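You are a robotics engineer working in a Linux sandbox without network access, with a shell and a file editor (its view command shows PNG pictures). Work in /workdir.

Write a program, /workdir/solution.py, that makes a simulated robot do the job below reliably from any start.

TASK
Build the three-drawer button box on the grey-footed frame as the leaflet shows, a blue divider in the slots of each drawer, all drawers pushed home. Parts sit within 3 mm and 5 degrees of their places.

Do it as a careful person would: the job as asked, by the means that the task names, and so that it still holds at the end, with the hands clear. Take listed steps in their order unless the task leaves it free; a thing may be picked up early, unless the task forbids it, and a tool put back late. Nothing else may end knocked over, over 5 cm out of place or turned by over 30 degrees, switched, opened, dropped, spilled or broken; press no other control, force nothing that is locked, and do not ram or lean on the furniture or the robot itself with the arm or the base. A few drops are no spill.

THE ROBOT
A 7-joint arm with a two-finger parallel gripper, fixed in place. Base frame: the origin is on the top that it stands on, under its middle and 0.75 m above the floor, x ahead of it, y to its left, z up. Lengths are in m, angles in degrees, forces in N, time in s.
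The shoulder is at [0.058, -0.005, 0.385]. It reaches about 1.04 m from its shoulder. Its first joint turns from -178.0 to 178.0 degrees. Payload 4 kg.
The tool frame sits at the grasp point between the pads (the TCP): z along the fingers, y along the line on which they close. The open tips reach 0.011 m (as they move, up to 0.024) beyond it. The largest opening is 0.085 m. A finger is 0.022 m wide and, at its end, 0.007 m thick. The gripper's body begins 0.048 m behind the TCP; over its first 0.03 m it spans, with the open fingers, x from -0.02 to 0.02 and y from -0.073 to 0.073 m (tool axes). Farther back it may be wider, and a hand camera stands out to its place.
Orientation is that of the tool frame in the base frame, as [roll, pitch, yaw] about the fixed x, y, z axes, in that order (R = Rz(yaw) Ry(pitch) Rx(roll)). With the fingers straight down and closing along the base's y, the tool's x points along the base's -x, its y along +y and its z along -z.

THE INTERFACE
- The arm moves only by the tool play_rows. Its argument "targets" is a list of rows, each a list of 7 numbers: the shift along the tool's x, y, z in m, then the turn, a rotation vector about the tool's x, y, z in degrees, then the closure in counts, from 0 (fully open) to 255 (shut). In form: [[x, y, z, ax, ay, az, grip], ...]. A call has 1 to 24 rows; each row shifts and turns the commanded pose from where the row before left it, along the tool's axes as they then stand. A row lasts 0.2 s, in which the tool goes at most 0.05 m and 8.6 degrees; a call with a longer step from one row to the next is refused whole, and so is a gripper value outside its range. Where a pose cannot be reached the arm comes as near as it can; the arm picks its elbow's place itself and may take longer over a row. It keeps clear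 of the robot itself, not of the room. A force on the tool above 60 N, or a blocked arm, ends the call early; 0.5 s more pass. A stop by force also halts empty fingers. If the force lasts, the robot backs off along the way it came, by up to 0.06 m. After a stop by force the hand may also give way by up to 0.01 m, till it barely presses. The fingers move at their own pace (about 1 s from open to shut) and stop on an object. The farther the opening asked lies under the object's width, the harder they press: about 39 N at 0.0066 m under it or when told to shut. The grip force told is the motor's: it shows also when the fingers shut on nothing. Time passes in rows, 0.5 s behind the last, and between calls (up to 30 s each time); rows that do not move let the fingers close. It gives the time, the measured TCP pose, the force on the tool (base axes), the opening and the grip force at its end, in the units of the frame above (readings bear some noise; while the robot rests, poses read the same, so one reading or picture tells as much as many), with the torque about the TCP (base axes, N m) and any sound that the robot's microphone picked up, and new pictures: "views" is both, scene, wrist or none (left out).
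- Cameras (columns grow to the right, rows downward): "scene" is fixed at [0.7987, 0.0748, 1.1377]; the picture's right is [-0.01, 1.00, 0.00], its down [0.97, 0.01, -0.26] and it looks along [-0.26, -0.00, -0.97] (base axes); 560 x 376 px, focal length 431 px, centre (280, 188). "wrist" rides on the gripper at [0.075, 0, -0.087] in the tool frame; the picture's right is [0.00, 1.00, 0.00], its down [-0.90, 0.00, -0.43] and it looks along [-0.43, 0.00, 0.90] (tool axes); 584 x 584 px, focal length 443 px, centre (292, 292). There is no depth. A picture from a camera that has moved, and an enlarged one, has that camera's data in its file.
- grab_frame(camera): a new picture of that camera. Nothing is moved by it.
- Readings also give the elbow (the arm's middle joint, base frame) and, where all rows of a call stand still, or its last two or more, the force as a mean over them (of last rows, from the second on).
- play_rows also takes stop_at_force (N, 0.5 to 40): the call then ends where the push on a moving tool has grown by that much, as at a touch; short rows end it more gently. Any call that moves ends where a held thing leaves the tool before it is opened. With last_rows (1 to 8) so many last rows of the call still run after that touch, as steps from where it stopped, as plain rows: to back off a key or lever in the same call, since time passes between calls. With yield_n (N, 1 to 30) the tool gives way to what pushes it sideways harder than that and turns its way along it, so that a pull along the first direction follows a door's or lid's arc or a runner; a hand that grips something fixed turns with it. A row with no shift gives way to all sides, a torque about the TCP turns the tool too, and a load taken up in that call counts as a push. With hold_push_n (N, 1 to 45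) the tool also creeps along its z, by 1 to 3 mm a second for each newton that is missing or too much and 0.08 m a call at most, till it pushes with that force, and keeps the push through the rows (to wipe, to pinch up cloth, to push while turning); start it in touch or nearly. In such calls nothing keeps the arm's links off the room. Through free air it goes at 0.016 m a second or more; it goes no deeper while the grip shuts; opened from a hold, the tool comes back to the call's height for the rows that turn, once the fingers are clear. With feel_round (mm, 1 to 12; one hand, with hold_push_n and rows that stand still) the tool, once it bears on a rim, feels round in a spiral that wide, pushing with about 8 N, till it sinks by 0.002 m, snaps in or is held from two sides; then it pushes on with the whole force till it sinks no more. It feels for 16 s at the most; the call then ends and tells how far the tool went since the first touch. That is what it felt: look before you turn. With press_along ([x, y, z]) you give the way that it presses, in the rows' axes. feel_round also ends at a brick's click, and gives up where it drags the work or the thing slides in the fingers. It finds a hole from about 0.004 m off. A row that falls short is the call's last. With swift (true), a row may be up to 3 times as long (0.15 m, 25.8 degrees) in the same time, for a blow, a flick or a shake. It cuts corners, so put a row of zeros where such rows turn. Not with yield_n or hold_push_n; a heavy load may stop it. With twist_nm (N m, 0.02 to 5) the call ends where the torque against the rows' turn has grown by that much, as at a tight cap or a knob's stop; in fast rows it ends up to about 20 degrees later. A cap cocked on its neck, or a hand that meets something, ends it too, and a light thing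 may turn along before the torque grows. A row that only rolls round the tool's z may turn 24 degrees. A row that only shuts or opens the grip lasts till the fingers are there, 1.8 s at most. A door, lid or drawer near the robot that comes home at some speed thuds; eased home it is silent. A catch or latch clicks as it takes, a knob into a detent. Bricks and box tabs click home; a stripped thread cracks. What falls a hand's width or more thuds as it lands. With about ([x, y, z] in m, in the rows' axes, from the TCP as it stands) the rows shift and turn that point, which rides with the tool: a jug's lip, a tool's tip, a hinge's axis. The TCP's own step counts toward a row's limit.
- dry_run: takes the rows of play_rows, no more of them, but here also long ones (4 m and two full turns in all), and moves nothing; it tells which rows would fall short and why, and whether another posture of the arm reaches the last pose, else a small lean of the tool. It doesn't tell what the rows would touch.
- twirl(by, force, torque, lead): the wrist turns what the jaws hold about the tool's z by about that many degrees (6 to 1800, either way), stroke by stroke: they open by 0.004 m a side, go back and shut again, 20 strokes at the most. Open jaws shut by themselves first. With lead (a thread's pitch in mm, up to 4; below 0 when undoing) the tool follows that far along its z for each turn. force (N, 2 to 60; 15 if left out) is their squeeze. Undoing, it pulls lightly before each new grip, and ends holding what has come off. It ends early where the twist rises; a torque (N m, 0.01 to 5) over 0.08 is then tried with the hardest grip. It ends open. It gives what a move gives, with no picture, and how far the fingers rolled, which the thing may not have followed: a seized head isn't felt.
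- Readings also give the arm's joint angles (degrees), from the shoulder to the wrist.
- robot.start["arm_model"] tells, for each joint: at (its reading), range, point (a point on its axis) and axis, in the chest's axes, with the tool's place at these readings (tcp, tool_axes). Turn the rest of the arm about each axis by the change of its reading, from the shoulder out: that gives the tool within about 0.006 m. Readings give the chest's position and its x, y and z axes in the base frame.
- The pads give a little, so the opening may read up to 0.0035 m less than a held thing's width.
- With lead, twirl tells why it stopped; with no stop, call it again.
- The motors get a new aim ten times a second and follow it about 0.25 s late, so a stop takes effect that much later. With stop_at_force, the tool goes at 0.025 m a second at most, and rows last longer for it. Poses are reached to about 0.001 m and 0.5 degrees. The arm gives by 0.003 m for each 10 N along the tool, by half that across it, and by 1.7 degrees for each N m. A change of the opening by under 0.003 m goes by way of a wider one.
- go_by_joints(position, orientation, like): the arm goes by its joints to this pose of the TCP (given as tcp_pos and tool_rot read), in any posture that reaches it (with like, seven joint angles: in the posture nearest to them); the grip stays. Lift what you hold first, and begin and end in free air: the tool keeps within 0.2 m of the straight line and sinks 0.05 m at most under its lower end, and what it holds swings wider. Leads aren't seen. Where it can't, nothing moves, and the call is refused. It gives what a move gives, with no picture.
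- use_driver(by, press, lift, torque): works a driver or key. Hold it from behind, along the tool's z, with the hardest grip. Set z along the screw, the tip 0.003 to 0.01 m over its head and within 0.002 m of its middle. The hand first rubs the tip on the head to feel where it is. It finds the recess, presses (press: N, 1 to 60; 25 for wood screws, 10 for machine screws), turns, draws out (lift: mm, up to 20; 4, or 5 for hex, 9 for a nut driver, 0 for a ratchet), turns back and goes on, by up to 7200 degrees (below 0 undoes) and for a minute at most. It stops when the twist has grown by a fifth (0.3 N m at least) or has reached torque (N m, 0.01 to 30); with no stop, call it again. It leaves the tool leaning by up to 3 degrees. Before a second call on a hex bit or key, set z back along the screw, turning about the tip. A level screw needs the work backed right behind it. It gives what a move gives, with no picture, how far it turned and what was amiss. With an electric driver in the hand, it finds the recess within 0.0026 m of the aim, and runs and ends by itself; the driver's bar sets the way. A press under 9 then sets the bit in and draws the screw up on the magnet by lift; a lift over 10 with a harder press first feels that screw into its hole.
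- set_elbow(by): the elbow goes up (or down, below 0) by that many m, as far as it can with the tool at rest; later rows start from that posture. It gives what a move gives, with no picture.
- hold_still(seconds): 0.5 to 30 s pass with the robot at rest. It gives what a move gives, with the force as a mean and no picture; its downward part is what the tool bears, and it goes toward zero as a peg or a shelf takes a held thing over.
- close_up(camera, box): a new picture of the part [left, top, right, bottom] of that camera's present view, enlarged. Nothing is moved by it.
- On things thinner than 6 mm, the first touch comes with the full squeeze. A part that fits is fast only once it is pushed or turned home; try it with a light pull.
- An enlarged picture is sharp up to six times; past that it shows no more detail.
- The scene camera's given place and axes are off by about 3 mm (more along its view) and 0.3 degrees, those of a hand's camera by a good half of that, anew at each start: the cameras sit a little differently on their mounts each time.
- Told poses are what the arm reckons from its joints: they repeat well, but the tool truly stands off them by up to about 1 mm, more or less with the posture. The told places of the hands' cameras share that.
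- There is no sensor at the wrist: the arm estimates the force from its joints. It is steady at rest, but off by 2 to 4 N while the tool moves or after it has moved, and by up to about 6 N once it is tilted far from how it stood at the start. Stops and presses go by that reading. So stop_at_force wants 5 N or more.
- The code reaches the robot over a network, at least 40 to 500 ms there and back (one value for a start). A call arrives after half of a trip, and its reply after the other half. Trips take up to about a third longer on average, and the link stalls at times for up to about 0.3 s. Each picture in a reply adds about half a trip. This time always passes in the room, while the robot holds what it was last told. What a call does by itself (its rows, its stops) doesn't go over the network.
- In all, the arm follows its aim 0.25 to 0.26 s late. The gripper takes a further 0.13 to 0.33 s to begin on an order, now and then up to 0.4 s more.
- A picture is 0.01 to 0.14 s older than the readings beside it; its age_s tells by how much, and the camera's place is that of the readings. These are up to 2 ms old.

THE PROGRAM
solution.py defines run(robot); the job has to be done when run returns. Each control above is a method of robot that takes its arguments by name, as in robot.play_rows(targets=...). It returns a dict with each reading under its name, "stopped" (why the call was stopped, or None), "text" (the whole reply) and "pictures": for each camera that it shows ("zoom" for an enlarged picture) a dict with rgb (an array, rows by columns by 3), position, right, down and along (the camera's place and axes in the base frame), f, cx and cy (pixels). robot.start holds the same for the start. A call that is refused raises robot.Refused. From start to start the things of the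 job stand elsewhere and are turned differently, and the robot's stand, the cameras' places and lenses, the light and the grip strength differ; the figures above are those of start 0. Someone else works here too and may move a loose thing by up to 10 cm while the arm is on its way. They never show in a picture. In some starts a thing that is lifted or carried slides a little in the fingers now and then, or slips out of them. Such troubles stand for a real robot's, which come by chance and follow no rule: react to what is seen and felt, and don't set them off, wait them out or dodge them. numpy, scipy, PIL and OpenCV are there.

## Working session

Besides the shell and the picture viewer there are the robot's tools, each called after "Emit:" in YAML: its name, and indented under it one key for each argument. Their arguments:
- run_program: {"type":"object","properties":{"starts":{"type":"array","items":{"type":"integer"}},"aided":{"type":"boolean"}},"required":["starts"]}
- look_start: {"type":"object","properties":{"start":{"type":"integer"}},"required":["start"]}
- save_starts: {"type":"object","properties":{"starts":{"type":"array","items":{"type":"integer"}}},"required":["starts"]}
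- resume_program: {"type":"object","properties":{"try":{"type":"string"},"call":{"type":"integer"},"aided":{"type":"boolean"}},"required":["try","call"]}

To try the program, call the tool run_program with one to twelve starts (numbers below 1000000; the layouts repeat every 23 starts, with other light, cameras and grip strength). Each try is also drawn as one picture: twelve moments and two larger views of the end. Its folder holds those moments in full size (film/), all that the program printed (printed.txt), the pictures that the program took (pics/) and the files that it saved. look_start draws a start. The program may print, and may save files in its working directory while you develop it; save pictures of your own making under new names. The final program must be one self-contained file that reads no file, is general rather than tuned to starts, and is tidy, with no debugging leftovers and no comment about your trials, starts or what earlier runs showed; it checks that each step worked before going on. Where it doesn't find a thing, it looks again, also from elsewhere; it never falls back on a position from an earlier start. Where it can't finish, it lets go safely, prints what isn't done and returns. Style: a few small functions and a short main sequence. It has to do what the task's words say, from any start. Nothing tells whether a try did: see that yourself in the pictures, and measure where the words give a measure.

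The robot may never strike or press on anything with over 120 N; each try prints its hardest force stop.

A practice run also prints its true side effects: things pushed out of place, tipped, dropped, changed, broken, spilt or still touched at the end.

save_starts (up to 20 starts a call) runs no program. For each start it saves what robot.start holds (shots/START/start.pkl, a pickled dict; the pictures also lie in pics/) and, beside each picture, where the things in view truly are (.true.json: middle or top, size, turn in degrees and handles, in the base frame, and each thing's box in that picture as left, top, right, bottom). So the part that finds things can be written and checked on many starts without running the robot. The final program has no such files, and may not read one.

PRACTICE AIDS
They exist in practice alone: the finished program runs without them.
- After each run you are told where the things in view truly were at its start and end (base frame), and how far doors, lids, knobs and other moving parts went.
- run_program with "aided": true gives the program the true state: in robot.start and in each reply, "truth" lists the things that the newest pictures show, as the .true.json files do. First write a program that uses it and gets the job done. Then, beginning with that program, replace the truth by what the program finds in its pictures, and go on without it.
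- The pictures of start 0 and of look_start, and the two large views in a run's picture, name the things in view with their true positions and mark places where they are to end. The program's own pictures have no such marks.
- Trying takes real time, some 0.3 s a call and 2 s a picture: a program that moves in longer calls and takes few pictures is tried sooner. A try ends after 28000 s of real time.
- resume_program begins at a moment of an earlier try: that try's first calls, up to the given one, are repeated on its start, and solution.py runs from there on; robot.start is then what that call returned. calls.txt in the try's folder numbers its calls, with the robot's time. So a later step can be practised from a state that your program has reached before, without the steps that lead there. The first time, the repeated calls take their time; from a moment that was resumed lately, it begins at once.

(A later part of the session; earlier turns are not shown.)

```bash
cd /workdir && ls && ls dev src && wc -l src/*.py && cat src/a_geo.py src/b_vision.py
```

```text
dev
pics
runs
shots
solution.py
src
start0
dev:
a.png
b.png
base.py
build.sh
c.png
col.py
debug.py
e1.py
e2.py
e3.py
fit_d0.png
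fit_d1.png
fit_d2.png
fit_d3.png
fit_d4.png
fit_d5.png
fit_d6.png
fit_d6_0.png
fit_d6_1.png
fit_d7.png
fit_d7_0.png
fit_d7_1.png
fit_d8.png
fit_d8_0.png
fit_d8_1.png
fit_d9.png
fit_d9_0.png
fit_d9_1.png
fit_g0.png
fit_g1.png
fit_g2.png
fit_g3.png
fit_g4.png
fit_g5.png
fit_g6.png
fit_g6_0.png
fit_g6_1.png
fit_t0.png
fit_t1.png
fit_t2.png
fit_t3.png
fit_t4.png
fit_v1.png
fit_v2.png
fit_v3.png
fit_v4.png
fit_w1.png
fit_w2.png
fit_w3.png
fit_w4.png
geo.py
geo_out.pkl
load.py
mont.py
ov0.png
ov1.png
ov2.png
ov3.png
overview.py
replay.py
stand.py
stand2.py
sub.py
sv0.png
sv1.png
sv10.png
sv11.png
sv12.png
sv13.png
sv14.png
sv15.png
sv16.png
sv17.png
sv18.png
sv19.png
sv2.png
sv20.png
sv21.png
sv22.png
sv23.png
sv24.png
sv25.png
sv26.png
sv27.png
sv28.png
sv29.png
sv3.png
sv30.png
sv31.png
sv32.png
sv33.png
sv34.png
sv35.png
sv36.png
sv37.png
sv38.png
sv39.png
sv4.png
sv5.png
sv6.png
sv7.png
sv8.png
sv9.png
tp1.py
tv1.py
tv2.py
tv3.py
tv4.py
tv5.py
x1.py

src:
a_geo.py
b_vision.py
c_survey.py
d_arm.py
e_plan.py
f_job.py
  171 src/a_geo.py
  149 src/b_vision.py
  152 src/c_survey.py
  148 src/d_arm.py
  153 src/e_plan.py
  331 src/f_job.py
 1104 total
"""Builds the three-drawer button box. Lengths are in mm, angles in degrees, poses are 4x4 matrices."""
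import collections
import copy
import functools
import itertools

import cv2
import numpy as np
from numpy.linalg import inv, norm
from scipy.optimize import least_squares
from scipy.spatial.transform import Rotation


class Trouble(Exception):
    """A step did not go as planned."""


class Slid(Trouble):
    """The part has moved too far in the fingers to be put in its place."""


# ---------------------------------------------------------------- geometry

def pose(position=(0, 0, 0), turn=(0, 0, 0)):
    """The pose with that position and rotation vector."""
    matrix = np.eye(4)
    matrix[:3, :3] = Rotation.from_rotvec(np.array(turn, float), degrees=True).as_matrix()
    matrix[:3, 3] = position
    return matrix


def spin(yaw):
    return pose(turn=(0, 0, yaw))


def moved(matrix, shift):
    result = matrix.copy()
    result[:3, 3] += shift
    return result


def raised(matrix, height):
    return moved(matrix, (0, 0, height))


def apply(matrix, points):
    return np.asarray(points) @ matrix[:3, :3].T + matrix[:3, 3]


def offset(start, end):
    """Shift and rotation vector from one pose to another, in the axes of the first."""
    step = inv(start) @ end
    return np.r_[step[:3, 3], Rotation.from_matrix(step[:3, :3]).as_rotvec(degrees=True)]


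def heading(vector):
    return np.degrees(np.arctan2(vector[1], vector[0]))


def wrap(angle):
    return (angle + 180) % 360 - 180


def block(x, y, z, mirror=''):
    """Boxes as [low corner, high corner]: the given one and its mirror images along the named axes."""
    signs = itertools.product(*[(1, -1) if axis in mirror else (1,) for axis in 'xyz'])
    return [np.sort(np.array([x, y, z], float).T * sign, axis=0) for sign in signs]


def carcass(height):
    return (block((56, 70), (46, 60), (0, height), 'xy') + block((56, 60), (-46, 46), (0, height), 'x')
            + block((-56, 56), (57, 60), (0, height)) + block((-56, 56), (-60, 57), (0, 4)))


# Each shape has its origin in the middle of its underside and its front toward -y.
SHAPES = {
    'frame': carcass(50),
    'base': carcass(50) + block((-74, 74), (-60, 64), (-8, 0)),
    'tray': carcass(26) + block((-56, 56), (-60, -57), (4, 26)),
    'drawer': (block((52, 55), (-58, 58), (0, 43), 'x') + block((-52, 52), (55, 58), (0, 43), 'y')
               + block((-52, 52), (-55, 55), (0, 3)) + block((1.9, 4.7), (49, 55), (3, 31), 'xy')
               + block((-22, 22), (-73, -58), (28.5, 31.5)) + block((-22, 22), (-76, -73), (17, 31.5))),
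    'divider': block((-1.5, 1.5), (-54.3, 54.3), (3, 38)) + block((-1.5, 1.5), (-51.3, 51.3), (0, 3)),
    'rack': block((-55, 55), (-40, 40), (0, 18)),
    'pads': block((-11, 11), (42.6, 49.7), (-26, 11), 'y'),       # of the open gripper, in the tool frame
    'leaflet': block((-210, 210), (0, 1), (0, 305)),
    'stand': block((-95, 125), (-130, 227), (0, 105)) + block((-105, -5), (122, 222), (0, 1200)),
}
PEGS = block((60, 66), (50, 56), (50, 58), 'xy')

# The leaflet's steps, and each part's place in the frame or drawer that takes it.
STEPS = ['drawer', 'divider', 'frame', 'drawer', 'divider', 'frame', 'drawer', 'divider', 'tray']
SEATS = {'drawer': (0, -1, 4), 'divider': (0, 0, 3), 'frame': (0, 0, 50), 'tray': (0, 0, 50)}

# SHAPES[n] is the box as a whole after n steps.
SHAPES[0] = SHAPES['base']
for done, part_kind in enumerate(STEPS):
    place = np.array(SEATS[part_kind]) + (0, 0, done // 3 * 50) + np.array(SEATS['drawer']) * (part_kind == 'divider')
    SHAPES[done + 1] = SHAPES[done] + [box + place for box in SHAPES[part_kind]]


@functools.cache
def edge_points(kind):
    """Points on the edges of a shape, and the direction of the edge at each."""
    boxes, spacing = np.array(SHAPES[kind]), {'pads': 1.5, 'divider': 2, 'leaflet': 8}.get(kind, 4)
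    points, axes = [], []
    for corners, axis in itertools.product(boxes, range(3)):
        length = corners[1, axis] - corners[0, axis]
        count = int(length // spacing) or int(length > 2.5)
        for u, v, k in itertools.product((0, 1), (0, 1), range(count)):
            points.append(corners[0] + np.roll([(k + 0.5) / count, u, v], axis) * (corners[1] - corners[0]))
            axes.append(axis)
    points, axes, unit = np.array(points), np.array(axes), np.eye(3)
    filled = 0
    for u, v in itertools.product((0.1, -0.1), repeat=2):
        probe = (points + u * unit[(axes + 1) % 3] + v * unit[(axes + 2) % 3])[:, None]
        filled = filled + ((probe > boxes[:, 0]) & (probe < boxes[:, 1])).all(2).any(1)
    return points[filled % 2 == 1], unit[axes[filled % 2 == 1]]


class Thing:
    """A union of boxes at a pose; it may bring edge points of its own."""

    def __init__(self, kind, where, boxes=None, edges=None):
        self.kind, self.pose, self.edges = kind, where, edges
        self.boxes = np.array(SHAPES[kind] + PEGS * (kind in ('frame', 'base')) if boxes is None else boxes)

    def at(self, where):
        return Thing(self.kind, where, self.boxes, self.edges)

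    def grown(self, margin):
        return Thing(self.kind, self.pose, self.boxes + np.array([[-1], [1]]) * margin)

    @property
    def corners(self):
        return apply(self.pose, list(itertools.product(*zip(self.boxes.min((0, 1)), self.boxes.max((0, 1))))))

    @property
    def middle(self):
        return self.corners.mean(0)

    def error(self, where):
        """How far its worst corner is from where it would be at that pose."""
        return norm(self.corners - self.at(where).corners, axis=1).max()

    def hides(self, points, eye):
        """Which of the points it hides from the eye."""
        local = inv(self.pose)
        start = apply(local, points)[:, None]
        ray = apply(local, eye) - start + 1e-9
        low, high = (self.boxes[:, 0] + 0.1 - start) / ray, (self.boxes[:, 1] - 0.1 - start) / ray
        enter, leave = np.minimum(low, high).max(2), np.maximum(low, high).min(2)
        return ((enter < leave) & (leave > 0) & (leave < 1)).any(1)

    def gap(self, others):
        """Least clearance to the other things, by separating axes; below 0 where they overlap."""
        least, mine = np.inf, self.pose[:3, :3].T
        for other in others:
            theirs = other.pose[:3, :3].T
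            axes = np.vstack([mine, theirs, np.cross(mine[:, None], theirs).reshape(9, 3)])
            size = norm(axes, axis=1, keepdims=True)
            axes = (axes / (size + 1e-9))[size[:, 0] > 0.02]
            (a, span_a), (b, span_b) = self.shadows(axes), other.shadows(axes)
            least = min(least, (abs(a[:, None] - b) - span_a[:, None] - span_b).max(2).min())
        return least

    def shadows(self, axes):
        """Middle and half length of each box along each of the axes."""
        low, high = self.boxes[:, 0], self.boxes[:, 1]
        return apply(self.pose, (low + high) / 2) @ axes.T, (high - low) / 2 @ abs(axes @ self.pose[:3, :3]).T


# ---------------------------------------------------------------- fitting shapes to pictures

RESTING = np.array([50, 50, 2, 0.3, 0.3, 50])       # how far a fit may stray from its guess, per axis
KNOWN = np.array([2, 2, 0.3, 0.1, 0.1, 0.5])        # the same for a thing that has just been measured,
SLIDING = np.array([1, 1e-3, 1, 1e-3, 0.5, 1e-3])   # for a part that slides between the pads,
FIRM = np.array([1e-3, 5, 1e-3, 1, 1e-3, 0.5])      # and for one that doesn't, in the tool's axes
GOOD = 0.65                                         # share of a thing's edge points that a sound fit matches


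def sample(image, pixels):
    return cv2.remap(image, pixels.astype(np.float32), None, cv2.INTER_LINEAR)


class Camera:
    """A camera at a pose, with the things known to be in its way."""

    def __init__(self, picture, where, blockers=()):
        self.eye, self.to_camera, self.blockers = where[:3, 3], inv(where), list(blockers)
        self.focal, self.centre = picture['f'], np.array([picture['cx'], picture['cy']]) - 0.5
        self.size = np.array(picture['rgb'].shape[1::-1])

    def project(self, points):
        local = apply(self.to_camera, points)
        return local[..., :2] / np.maximum(local[..., 2:], 1) * self.focal + self.centre

    def scale(self, point):
        """Pixels per mm at that point."""
        return self.focal / norm(point - self.eye)

    def visible(self, thing, others=(), stride=1):
        """The thing's edge points that are in plain view, and their directions."""
        points, directions = (part[::stride] for part in thing.edges or edge_points(thing.kind))
        points, directions = apply(thing.pose, points), directions @ thing.pose[:3, :3].T
        pixels = self.project(points)
        seen = ((pixels > 4) & (pixels < self.size - 5)).all(1)
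        for blocker in others if thing.edges else (thing, *self.blockers, *others):
            seen[seen] = ~blocker.hides(points[seen], self.eye)
        return points[seen], directions[seen]

    def sight(self, thing, pivot, others=(), stride=1):
        """The visible edge points as pixels, normals, and pixel motion per mm and degree about the pivot."""
        points, directions = self.visible(thing, others, stride)
        pixels = self.project(points)
        along = self.project(points + 0.1 * directions) - pixels
        normals = along[:, ::-1] * [-1, 1] / (norm(along, axis=1, keepdims=True) + 1e-9)
        axes = pivot[:3, :3].T
        moves = [*axes, *(np.radians(np.cross(axis, points - pivot[:3, 3])) for axis in axes)]
        return pixels, normals, np.stack([(self.project(points + 0.01 * m) - pixels) / 0.01 for m in moves], 2)


class View(Camera):
    """A camera with its picture, held as brightness and yellowness."""

    def __init__(self, picture, where, blockers=()):
        super().__init__(picture, where, blockers)
        red, green, blue = cv2.split(cv2.GaussianBlur(np.log(picture['rgb'].astype(np.float32) + 12), (0, 0), 0.7))
        self.image, self.fields = np.dstack([(red + green + blue) / 3, (red + green) / 2 - blue]), {}

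    def edge_field(self, blur):
        """Edge direction at each pixel as a doubled-angle vector, spread over about so many pixels."""
        level = max(0, round(2 * np.log2(blur / 0.7)))
        if level not in self.fields:
            dx, dy = (cv2.Sobel(self.image, -1, *order) / 8 for order in ((1, 0), (0, 1)))
            field = np.dstack([(dx * dx - dy * dy).sum(2), (2 * dx * dy).sum(2)])
            field /= norm(field, axis=2, keepdims=True) + 0.025 ** 2
            field = cv2.GaussianBlur(field, (0, 0), 0.7 * 2 ** (level / 2))
            self.fields[level] = field / (norm(field, axis=2, keepdims=True) + 0.7 * 2 ** (-level / 3))
        return self.fields[level]

    def nearest_edges(self, pixels, normals, reach):
        """Distance along each normal to the nearest clear edge in the picture, and its contrast."""
        steps = np.arange(-reach - 1.5, reach + 1.51, 0.5)
        line = pixels[:, None] + steps[:, None] * normals[:, None]
        profile = sum(sample(self.image, line + k * normals[:, None, ::-1] * [-1, 1]) for k in (-1.5, 0, 1.5)) / 3
        slope = norm(profile[:, 2:] - profile[:, :-2], axis=2)
        before, here, after, steps = slope[:, :-2], slope[:, 1:-1], slope[:, 2:], steps[2:-2]
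        merit = ((here > before) & (here >= after)) * np.minimum(here, 0.06) * np.exp(-1.4 * (steps / reach) ** 2)
        best = np.arange(len(pixels)), merit.argmax(1)
        fine = 0.25 * (before - after)[best] / np.minimum((before - 2 * here + after)[best], -1e-9)
        return steps[best[1]] + np.clip(fine, -0.5, 0.5), here[best] * (merit[best] > 0)


def shifted(thing, pivot, motion):
    return thing.at(pivot @ pose(motion[:3], motion[3:]) @ inv(pivot) @ thing.pose)


def strides(thing, step):
    """Shifts and turns that move the thing's edges by about that step."""
    return step * np.repeat([1, 120 / np.ptp(thing.boxes, (0, 1)).max()], 3)


def scan(view, thing, pivot, reach, step, others=()):
    """Tries a grid of motions about the pivot; gives the best score and its match."""
    pixels, normals, motion = view.sight(thing, pivot, others, 3 if step > 3 else 1)
    if len(pixels) < 8:
        return 0, thing
    counts = np.round(reach / strides(thing, step) + 0.3).astype(int)
    grid = np.array(list(itertools.product(*[np.arange(-n, n + 1) for n in counts]))) * strides(thing, step)
    tried = pixels + (grid @ motion.reshape(-1, 6).T).reshape(len(grid), -1, 2)
    wanted = np.c_[normals[:, 0] ** 2 - normals[:, 1] ** 2, 2 * normals[:, 0] * normals[:, 1]]
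    field = view.edge_field(0.6 * step * view.scale(thing.middle))
    scores = sample(field, tried).reshape(len(grid), -1) @ wanted.ravel() / (len(pixels) + 8)
    return scores.max(), shifted(thing, pivot, grid[scores.argmax()])


def polish(view, thing, pivot, slack, others=()):
    """Fits all six axes to the nearest edges; the result tells its share and surplus of matched edge points,
    among those that the free axes can move."""
    total, tolerance = np.zeros(6), max(1, 0.4 * view.scale(thing.middle))
    for reach in np.array([4, 3, 3, 2.5, 2.5, 2, 2, 2]) * tolerance:
        fitted = shifted(thing, pivot, total)
        pixels, normals, motion = view.sight(fitted, pivot, others)
        rate = np.einsum('ni,nij->nj', normals, motion)
        telling = norm(rate * slack, axis=1) > 0.1 * slack.max() * view.scale(thing.middle)
        if telling.sum() < 20:
            fitted.share, fitted.surplus, fitted.count = 0, -np.inf, 0
            return fitted
        miss, contrast = view.nearest_edges(pixels, normals, reach)
        weight = np.clip(contrast / 0.04 - 0.25, 0, 1) / (1 + (3 * miss / reach) ** 2) ** 2
        total += np.linalg.solve(rate.T * weight @ rate + np.diag(slack ** -2),
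                                 rate.T @ (weight * miss) - total / slack ** 2)
    contrast = (contrast * (abs(miss) < tolerance))[telling]
    fitted.share, fitted.surplus = np.mean(contrast > 0.015), np.sum(np.clip(contrast / 0.05, 0, 1) - 0.45)
    fitted.count = len(contrast)
    return fitted


def locate(view, thing, reach, others=(), slack=RESTING, pivot=None):
    """Coarse-to-fine fit of a thing that is within that reach (three shifts, three turns) of its pose."""
    reach, step = np.array(reach, float), max(reach) / 4
    pivot = pose(thing.middle) if pivot is None else pivot
    finest = max(0.5, 1.2 / view.scale(thing.middle))
    while step > 1.2 * finest:
        thing = scan(view, thing, pivot, reach, step, others)[1]
        reach, step = np.minimum(reach, strides(thing, 1.5 * step)), step / 2.5
    return polish(view, scan(view, thing, pivot, reach, finest, others)[1], pivot, slack, others)


def identify(view, spot, rests, others=(), reach=30):
    """The best fit near a spot on the table among things at rest, each tried at every yaw."""
    fits, step = [], min(reach / 7, 6)
    for thing in rests:
        turned = [thing.at(pose((*spot[:2], 0), (0, 0, yaw)) @ thing.pose) for yaw in range(0, 360, 15)]
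        found = [scan(view, t, pose(t.middle), (reach, reach, 0, 0, 0, 6), step, others) for t in turned]
        found.sort(key=lambda pair: -pair[0])
        fits += [locate(view, t, strides(t, 2 * step) * [1, 1, 0, 0, 0, 1], others) for _, t in found[:4]]
    return max(fits, key=lambda t: t.surplus)
```

```bash
cd /workdir && cat src/c_survey.py src/d_arm.py
```

```text
# ---------------------------------------------------------------- finding things on the table

CELL = 8
GRID = np.stack(np.meshgrid(np.arange(-500, 1200, CELL), np.arange(-900, 1100, CELL), [0.0]), -1)[:, :, 0]
LEANING = pose((0, -76, 0), (-30, 0, 0))                    # the leaflet, about its middle


def colour_levels(view):
    """The yellowness of grey things, and that above which a pixel is wood."""
    yellow = view.image[..., 1]
    level = cv2.threshold(np.clip(128 + 128 * yellow, 0, 255).astype(np.uint8), 0, 1, cv2.THRESH_OTSU)[0] / 128 - 1
    return np.median(yellow[yellow <= level + 0.01]), level


def materials(view):
    """Per pixel: how much it looks like wood, like something grey, like something blue, and like an edge."""
    yellow, (grey, level) = view.image[..., 1], colour_levels(view)
    maps = np.dstack([yellow >= level, yellow < level, np.clip(grey - yellow - 0.1, 0, 0.3), norm(view.edge_field(1), axis=2)])
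    return cv2.GaussianBlur(maps.astype(np.float32), (0, 0), 0.4 * CELL * view.scale(view.eye * [1, 1, 0]))


def table_maps(view, height):
    """The materials as they lie on a level plane at that height."""
    return cv2.split(sample(materials(view), view.project(GRID + [0, 0, height])))


def around(cells, inner, outer):
    """Mean of a map over a ring about each cell."""
    steps = np.arange(-(outer // CELL), outer // CELL + 1) * CELL
    radius = np.hypot(steps, steps[:, None])
    kernel = ((radius >= inner) & (radius <= outer)).astype(np.float32)
    return abs(cv2.filter2D(cells, -1, kernel / kernel.sum(), borderType=cv2.BORDER_CONSTANT))


def peaks(score, least, count):
    top = (score >= cv2.dilate(score, np.ones((13, 13)))) & (score > least)
    return list(GRID[top][np.argsort(-score[top])[:count]])


def box_spots(view, height=25):
    wood, grey, _, edges = table_maps(view, height)
    return peaks(around(grey, 0, 56) ** 3 * around(wood, 80, 112) * around(edges, 40, 72) ** 0.5, 0.04, 12)


def divider_spots(view):
    wood, _, blue, _ = table_maps(view, 25)
    return peaks(around(blue, 0, 56) * around(wood, 0, 96), 0.0005, 4)


def find_leaflet(view):
    """The leaning sheet: print within its outline and wood along its foot and sides."""
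    _, grey, _, edges = table_maps(view, 130)
    spots = peaks(around(grey * edges, 0, 136) * around(grey, 0, 136) ** 2, 0, 3)
    cells = np.vstack([GRID[::2, ::2][norm(GRID[::2, ::2] - spot, axis=2) < 200] for spot in spots])[:, None]
    wood, grey, _, edges = cv2.split(materials(view))
    printed = cv2.GaussianBlur(grey * edges, (0, 0), 20 * view.scale(spots[0]))
    inside = [(x, 0, z) for x in np.linspace(-195, 195, 9) for z in np.linspace(15, 290, 7)]
    outside = [(x, 0, -15) for x in range(-200, 201, 40)] + [(x, 0, z) for x in (-225, 225) for z in range(15, 200, 40)]
    best = []
    for yaw in range(0, 360, 5):
        rest = spin(yaw) @ LEANING
        ray = view.eye - cells[:, 0]
        facing = np.clip(-ray @ rest[:3, 1] / norm(ray, axis=1), 0, 1)
        score = facing * (sample(printed - 0.1 * grey - wood, view.project(cells + apply(rest, inside))).sum(1)
                          + sample(0.5 * wood - printed, view.project(cells + apply(rest, outside))).sum(1))
        best.append((score.max(), pose(cells[score.argmax(), 0]) @ rest))
    return locate(view, Thing('leaflet', max(best, key=lambda pair: pair[0])[1]), (24, 24, 0, 0, 0, 6))


def has_foot(view, frame):
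    """Whether there is grey foot, not wood, beside the walls of a frame."""
    rim = apply(frame.pose, [(x, y, 0.2) for x in (-67, 67) for y in range(-36, 37, 8)])
    yellow = sample(view.image, view.project(rim)[None])[0, ~frame.hides(rim, view.eye), 1]
    return 2 * np.sum(yellow < np.mean(colour_levels(view))) > len(yellow)


def blue_only(view, grey, known):
    """The view with all edges blurred away but those of blue things that aren't known yet."""
    blue = np.float32(view.image[..., 1] < grey - 0.2)
    for thing in known:
        cv2.fillConvexPoly(blue, cv2.convexHull(view.project(thing.grown(2).corners).astype(np.int32)), 0)
    keep = cv2.GaussianBlur(cv2.dilate(blue, np.ones((13, 13))), (0, 0), 3)
    smooth, result = cv2.GaussianBlur(view.image, (0, 0), 12), copy.copy(view)
    result.image, result.fields = smooth + keep[..., None] * (view.image - smooth), {}
    return result


# ---------------------------------------------------------------- measuring the part in the hand

def strip_marks(view, tool):
    """A held divider shows edge-on as a blue strip. Gives the rows of its ends and of its crease, NaN where unseen."""
    columns = np.arange(-24, 25) + int(view.centre[0])
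    weight = np.clip(colour_levels(view)[0] - view.image[:, columns, 1] - 0.13, 0, 0.1)
    rows, line = np.arange(len(weight)), weight @ columns / (weight.sum(1) + 1e-9)
    slope = np.gradient(sample(view.image, np.c_[line, rows][None])[0], axis=0)
    slope = norm(slope - cv2.blur(slope, (1, 15)), axis=1)
    front, back = view.project(apply(tool, [(11, 0, 20), (-11, 0, -12)]))[:, 1].astype(int)
    bare = rows[weight.sum(1) < 0.1]
    top, bottom = bare[bare < front].max(initial=-1), bare[bare > back].min(initial=len(rows))
    inner = rows[top + 9:front - 30]
    crease = inner[slope[inner].argmax()] if slope[inner].max(initial=0) > 0.02 else np.nan
    return np.array([top + 0.5 if 0 <= top < front - 1 else np.nan,
                     bottom - 0.5 if back + 1 < bottom < len(rows) else np.nan, crease])


def slid_divider(view, held, tool, others):
    """The least slide in the fingers that accounts for the divider's marks."""
    corners, marks = np.array(list(itertools.product((0,), (54.3, -54.3), (38, 3)))), strip_marks(view, tool)
    if any(thing.hides(apply(held.pose, corners[1::2]), view.eye).any() for thing in others):
        corners[1::2], marks[2] = corners[::2], np.nan

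    def slid(slide):
        return shifted(held, tool, (slide[0], 0, slide[1], 0, slide[2], 0))

    def misfit(slide):
        rows = view.project(apply(slid(slide).pose, corners))[:, 1]
        return np.r_[np.nan_to_num([rows.min(), rows.max(), rows[::2].min()] - marks), slide / 8]

    return slid(least_squares(misfit, np.zeros(3)).x)


def slid_box(view, held, tool, others):
    """The small slide in the fingers that accounts for a box part's traced edges, if enough of them show."""
    fit = polish(view, held, tool, SLIDING, others)
    if fit.count < 35:
        return held
    if fit.share < 0.65:
        fit = max((locate(view, shifted(held, tool, (0, 0, sunk, 0, turn, 0)), (2, 0, 2, 0, 1, 0), others, SLIDING, tool)
                   for sunk in (0, 3, 6) for turn in (-2, 0, 2)), key=lambda t: t.surplus - t.error(held.pose) / 3)
        if fit.share < 0.78 or fit.error(held.pose) > 7:
            raise Slid(f'the {held.kind} has moved in the fingers')
    return fit


def traced(view, thing):
    """The thing with only the edges that the view shows clearly, each moved to just where it shows."""
    points, directions = view.visible(thing)
    pixels, normals, _ = view.sight(thing, pose())
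    miss, contrast = view.nearest_edges(pixels, normals, 2.5)
    points, clear = apply(view.to_camera, points), (contrast > 0.025) & (abs(miss) < 2)
    points[:, :2] += miss[:, None] * normals * points[:, 2:] / view.focal
    edges = apply(inv(view.to_camera @ thing.pose), points[clear]), directions[clear] @ thing.pose[:3, :3]
    return Thing(thing.kind, thing.pose, thing.boxes, edges)


def in_hand(view, held, tool, others):
    """Where the held part is; a change too small to be told from noise doesn't count as a slide."""
    firm = polish(view, held, tool, FIRM, others)
    slide, noise = (slid_divider, 1.3) if held.kind == 'divider' else (slid_box, 0.6)
    slid = slide(view, firm, tool, others)
    return polish(view, slid, tool, FIRM, others) if slid.error(firm.pose) > noise else firm

# ---------------------------------------------------------------- the arm

SHOULDER = np.array([58, -5, 385.0])
UPPER_ARM, FOREARM, WRIST = 420.8, 314.4, 309.5
MOUNT = pose((75, 0, -87), (0, -25.49, 0)) @ spin(90)       # the wrist camera in the tool frame
AJAR, SHUT = 200, 255                                       # closures; ajar is 18 mm
STILL = np.zeros(6)


def pointing(position, direction, lean=0):
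    """Fingers down, the camera side facing that direction, and the fingertips leaning toward it."""
    return pose(position, (0, 0, direction)) @ pose(turn=(180, 0, 0)) @ pose(turn=(0, lean, 0))


def hand(tool, width=18, inner=None):
    """The gripper, its camera and the wrist at that tool pose and opening."""
    half = width / 2
    inner = half if inner is None else inner
    return Thing('hand', tool, block((-11, 11), (inner, half + 15), (-16, 24), 'y')
                 + block((-20, 20), (inner, half + 34), (-38, -16), 'y')
                 + block((-20, 20), (inner, max(64, half + 34)), (-56, -38), 'y') + block((-20, 20), (-64, 64), (-95, -56))
                 + block((-56, 40), (-45, 45), (-360, -90)) + block((40, 102), (-45, 45), (-170, -90))
                 + block((40, 102), (-22, 22), (-90, -78)))


def wrist_of(tool):
    """From the shoulder to the middle of the wrist."""
    return apply(tool, (0, 0, -WRIST)) - SHOULDER


def facing_of(tool):
    return heading(tool[:3, 1]) + 90


def posture(tool):
    """Roughly the joint angles that reach a tool pose with the elbow up."""
    wrist = wrist_of(tool)
    span, bearing = np.clip(norm(wrist), 200, 730), heading(wrist)
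    elbow = np.arccos((span ** 2 - UPPER_ARM ** 2 - FOREARM ** 2) / (2 * UPPER_ARM * FOREARM))
    shoulder = np.arccos(wrist[2] / norm(wrist)) - np.arcsin(FOREARM * np.sin(elbow) / span)
    fingers = (spin(-bearing) @ tool)[:3, 2]
    bend = wrap(np.degrees(np.arctan2(fingers[0], fingers[2]) - shoulder - elbow))
    return np.array([bearing, np.degrees(shoulder), 0, np.degrees(elbow), 0, bend, wrap(facing_of(tool) - bearing)])


def strain(tool):
    """How near a tool pose is to the arm's limits; infinite where it is beyond them."""
    span, joints, lean = norm(wrist_of(tool)), posture(tool), np.degrees(np.arccos(min(1, -tool[2, 2])))
    room = np.array([(span - 262) / 60, (724 - span) / 50, (105 - abs(joints[5])) / 20,
                     (158 - lean / 2 - abs(joints[6])) / 35])
    return np.inf if room.min() < 0 else 2 * (np.clip(1 - room, 0, 1) ** 2).sum()


def within_reach(tool):
    """The tool pose, moved toward or away from the shoulder as far as the arm needs."""
    wrist = wrist_of(tool)
    radius = np.sqrt(max(np.clip(norm(wrist), 262, 724) ** 2 - wrist[2] ** 2, 0))
    return moved(tool, (*(wrist[:2] * (radius / norm(wrist[:2]) - 1)), 0))


def route(start, end):
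    """Tool poses along a straight line, turning the way round that the last joint allows."""
    first, last = posture(start), posture(end)
    turn = last[6] - first[6] + wrap(last[0] - first[0])
    tilt = offset(spin(turn) @ start, end)[3:]
    shift = end[:3, 3] - start[:3, 3]
    count = int(max(norm(shift) / 36, np.hypot(turn, norm(tilt)) / 7.5)) + 1
    return [pose(start[:3, 3] + s * shift, (0, 0, s * turn)) @ moved(start, -start[:3, 3]) @ pose(turn=s * tilt)
            for s in np.arange(count + 1) / count]


class Arm:
    """The robot's controls, with its newest readings."""

    def __init__(self, robot):
        self.robot, self.closure, self.lens = robot, 0, robot.start['pictures']['wrist']
        self.note(robot.start)
        pads = locate(View(self.lens, MOUNT), Thing('pads', pose()), (7, 7, 9, 0, 0, 0), slack=np.repeat([5, 1e-3], 3))
        self.mount = inv(pads.pose) @ MOUNT     # where the camera truly sits, by how it sees the open fingers

    def note(self, reply):
        self.tool = pose(1000 * np.array(reply['tcp_pos']))
        self.tool[:3, :3] = Rotation.from_euler('xyz', reply['tool_rot'], degrees=True).as_matrix()
        self.width, self.joints = 1000 * reply['gripper_width'], np.array(reply['joint angles'])
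        return reply

    def play(self, rows, **options):
        """Runs rows of shift and turn; gives the last reply, whose 'stopped' tells of an early end."""
        for first in range(0, len(rows), 24):
            targets = [[*map(float, row / [1000, 1000, 1000, 1, 1, 1]), self.closure] for row in rows[first:first + 24]]
            reply = self.note(self.robot.play_rows(targets=targets, **options))
            if reply['stopped']:
                break
        return reply

    def rows(self, poses, step):
        """Rows through the poses; a pose given twice makes a pause."""
        rows = []
        for start, end in zip([self.tool, *poses], poses):
            way = offset(start, end)
            count = int(max(norm(way[:3]) / step, norm(way[3:]) / min(8, step))) + 1
            stops = [start @ pose(way[:3] * k / count, way[3:] * k / count) for k in range(count + 1)]
            rows += [offset(a, b) for a, b in zip(stops, stops[1:])]
        return rows

    def follow(self, *poses, step=45):
        stopped = self.play(self.rows(poses, step) + [STILL])['stopped']
        if stopped:
            raise Trouble(stopped)

    def settle(self, goal):
        """Takes out what is left of the way to a near goal."""
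        for _ in range(3):
            if abs(offset(self.tool, goal) / [2, 2, 3, 1, 1, 1]).max() > 0.12:
                self.follow(goal, goal)

    def ease(self, *poses, step=2.5, force=8):
        """Moves gently through the poses and stops at a touch; gives how far short it ended."""
        self.play(self.rows(poses, step) + [STILL], stop_at_force=force)
        return norm(offset(self.tool, poses[-1])[:3])

    def grip(self, closure):
        self.closure = closure
        self.play([STILL])

    def swing(self, goal):
        """Goes by the joints, high in free air, and ends with the elbow up and the wrist unwound."""
        try:
            self.note(self.robot.go_by_joints(
                position=(goal[:3, 3] / 1000).tolist(), like=posture(goal).tolist(),
                orientation=Rotation.from_matrix(goal[:3, :3]).as_euler('xyz', degrees=True).tolist()))
        except self.robot.Refused:
            self.follow(*map(within_reach, route(self.tool, goal)))

    def view(self, camera, box=None):
        """A new picture, or an enlarged part of one."""
        if box is None:
            picture = self.play([STILL], views=camera)['pictures'][camera]
        else:
            picture = self.robot.close_up(camera=camera, box=box)['pictures']['zoom']
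        where = self.tool @ self.mount
        if camera == 'scene':
            where = pose(1000 * np.asarray(picture['position']))
            axes = np.array([picture['right'], picture['down'], picture['along']])
            where[:3, :3] = Rotation.from_matrix(axes.T).as_matrix()
        return View(picture, where, [hand(self.tool, self.width)])
```

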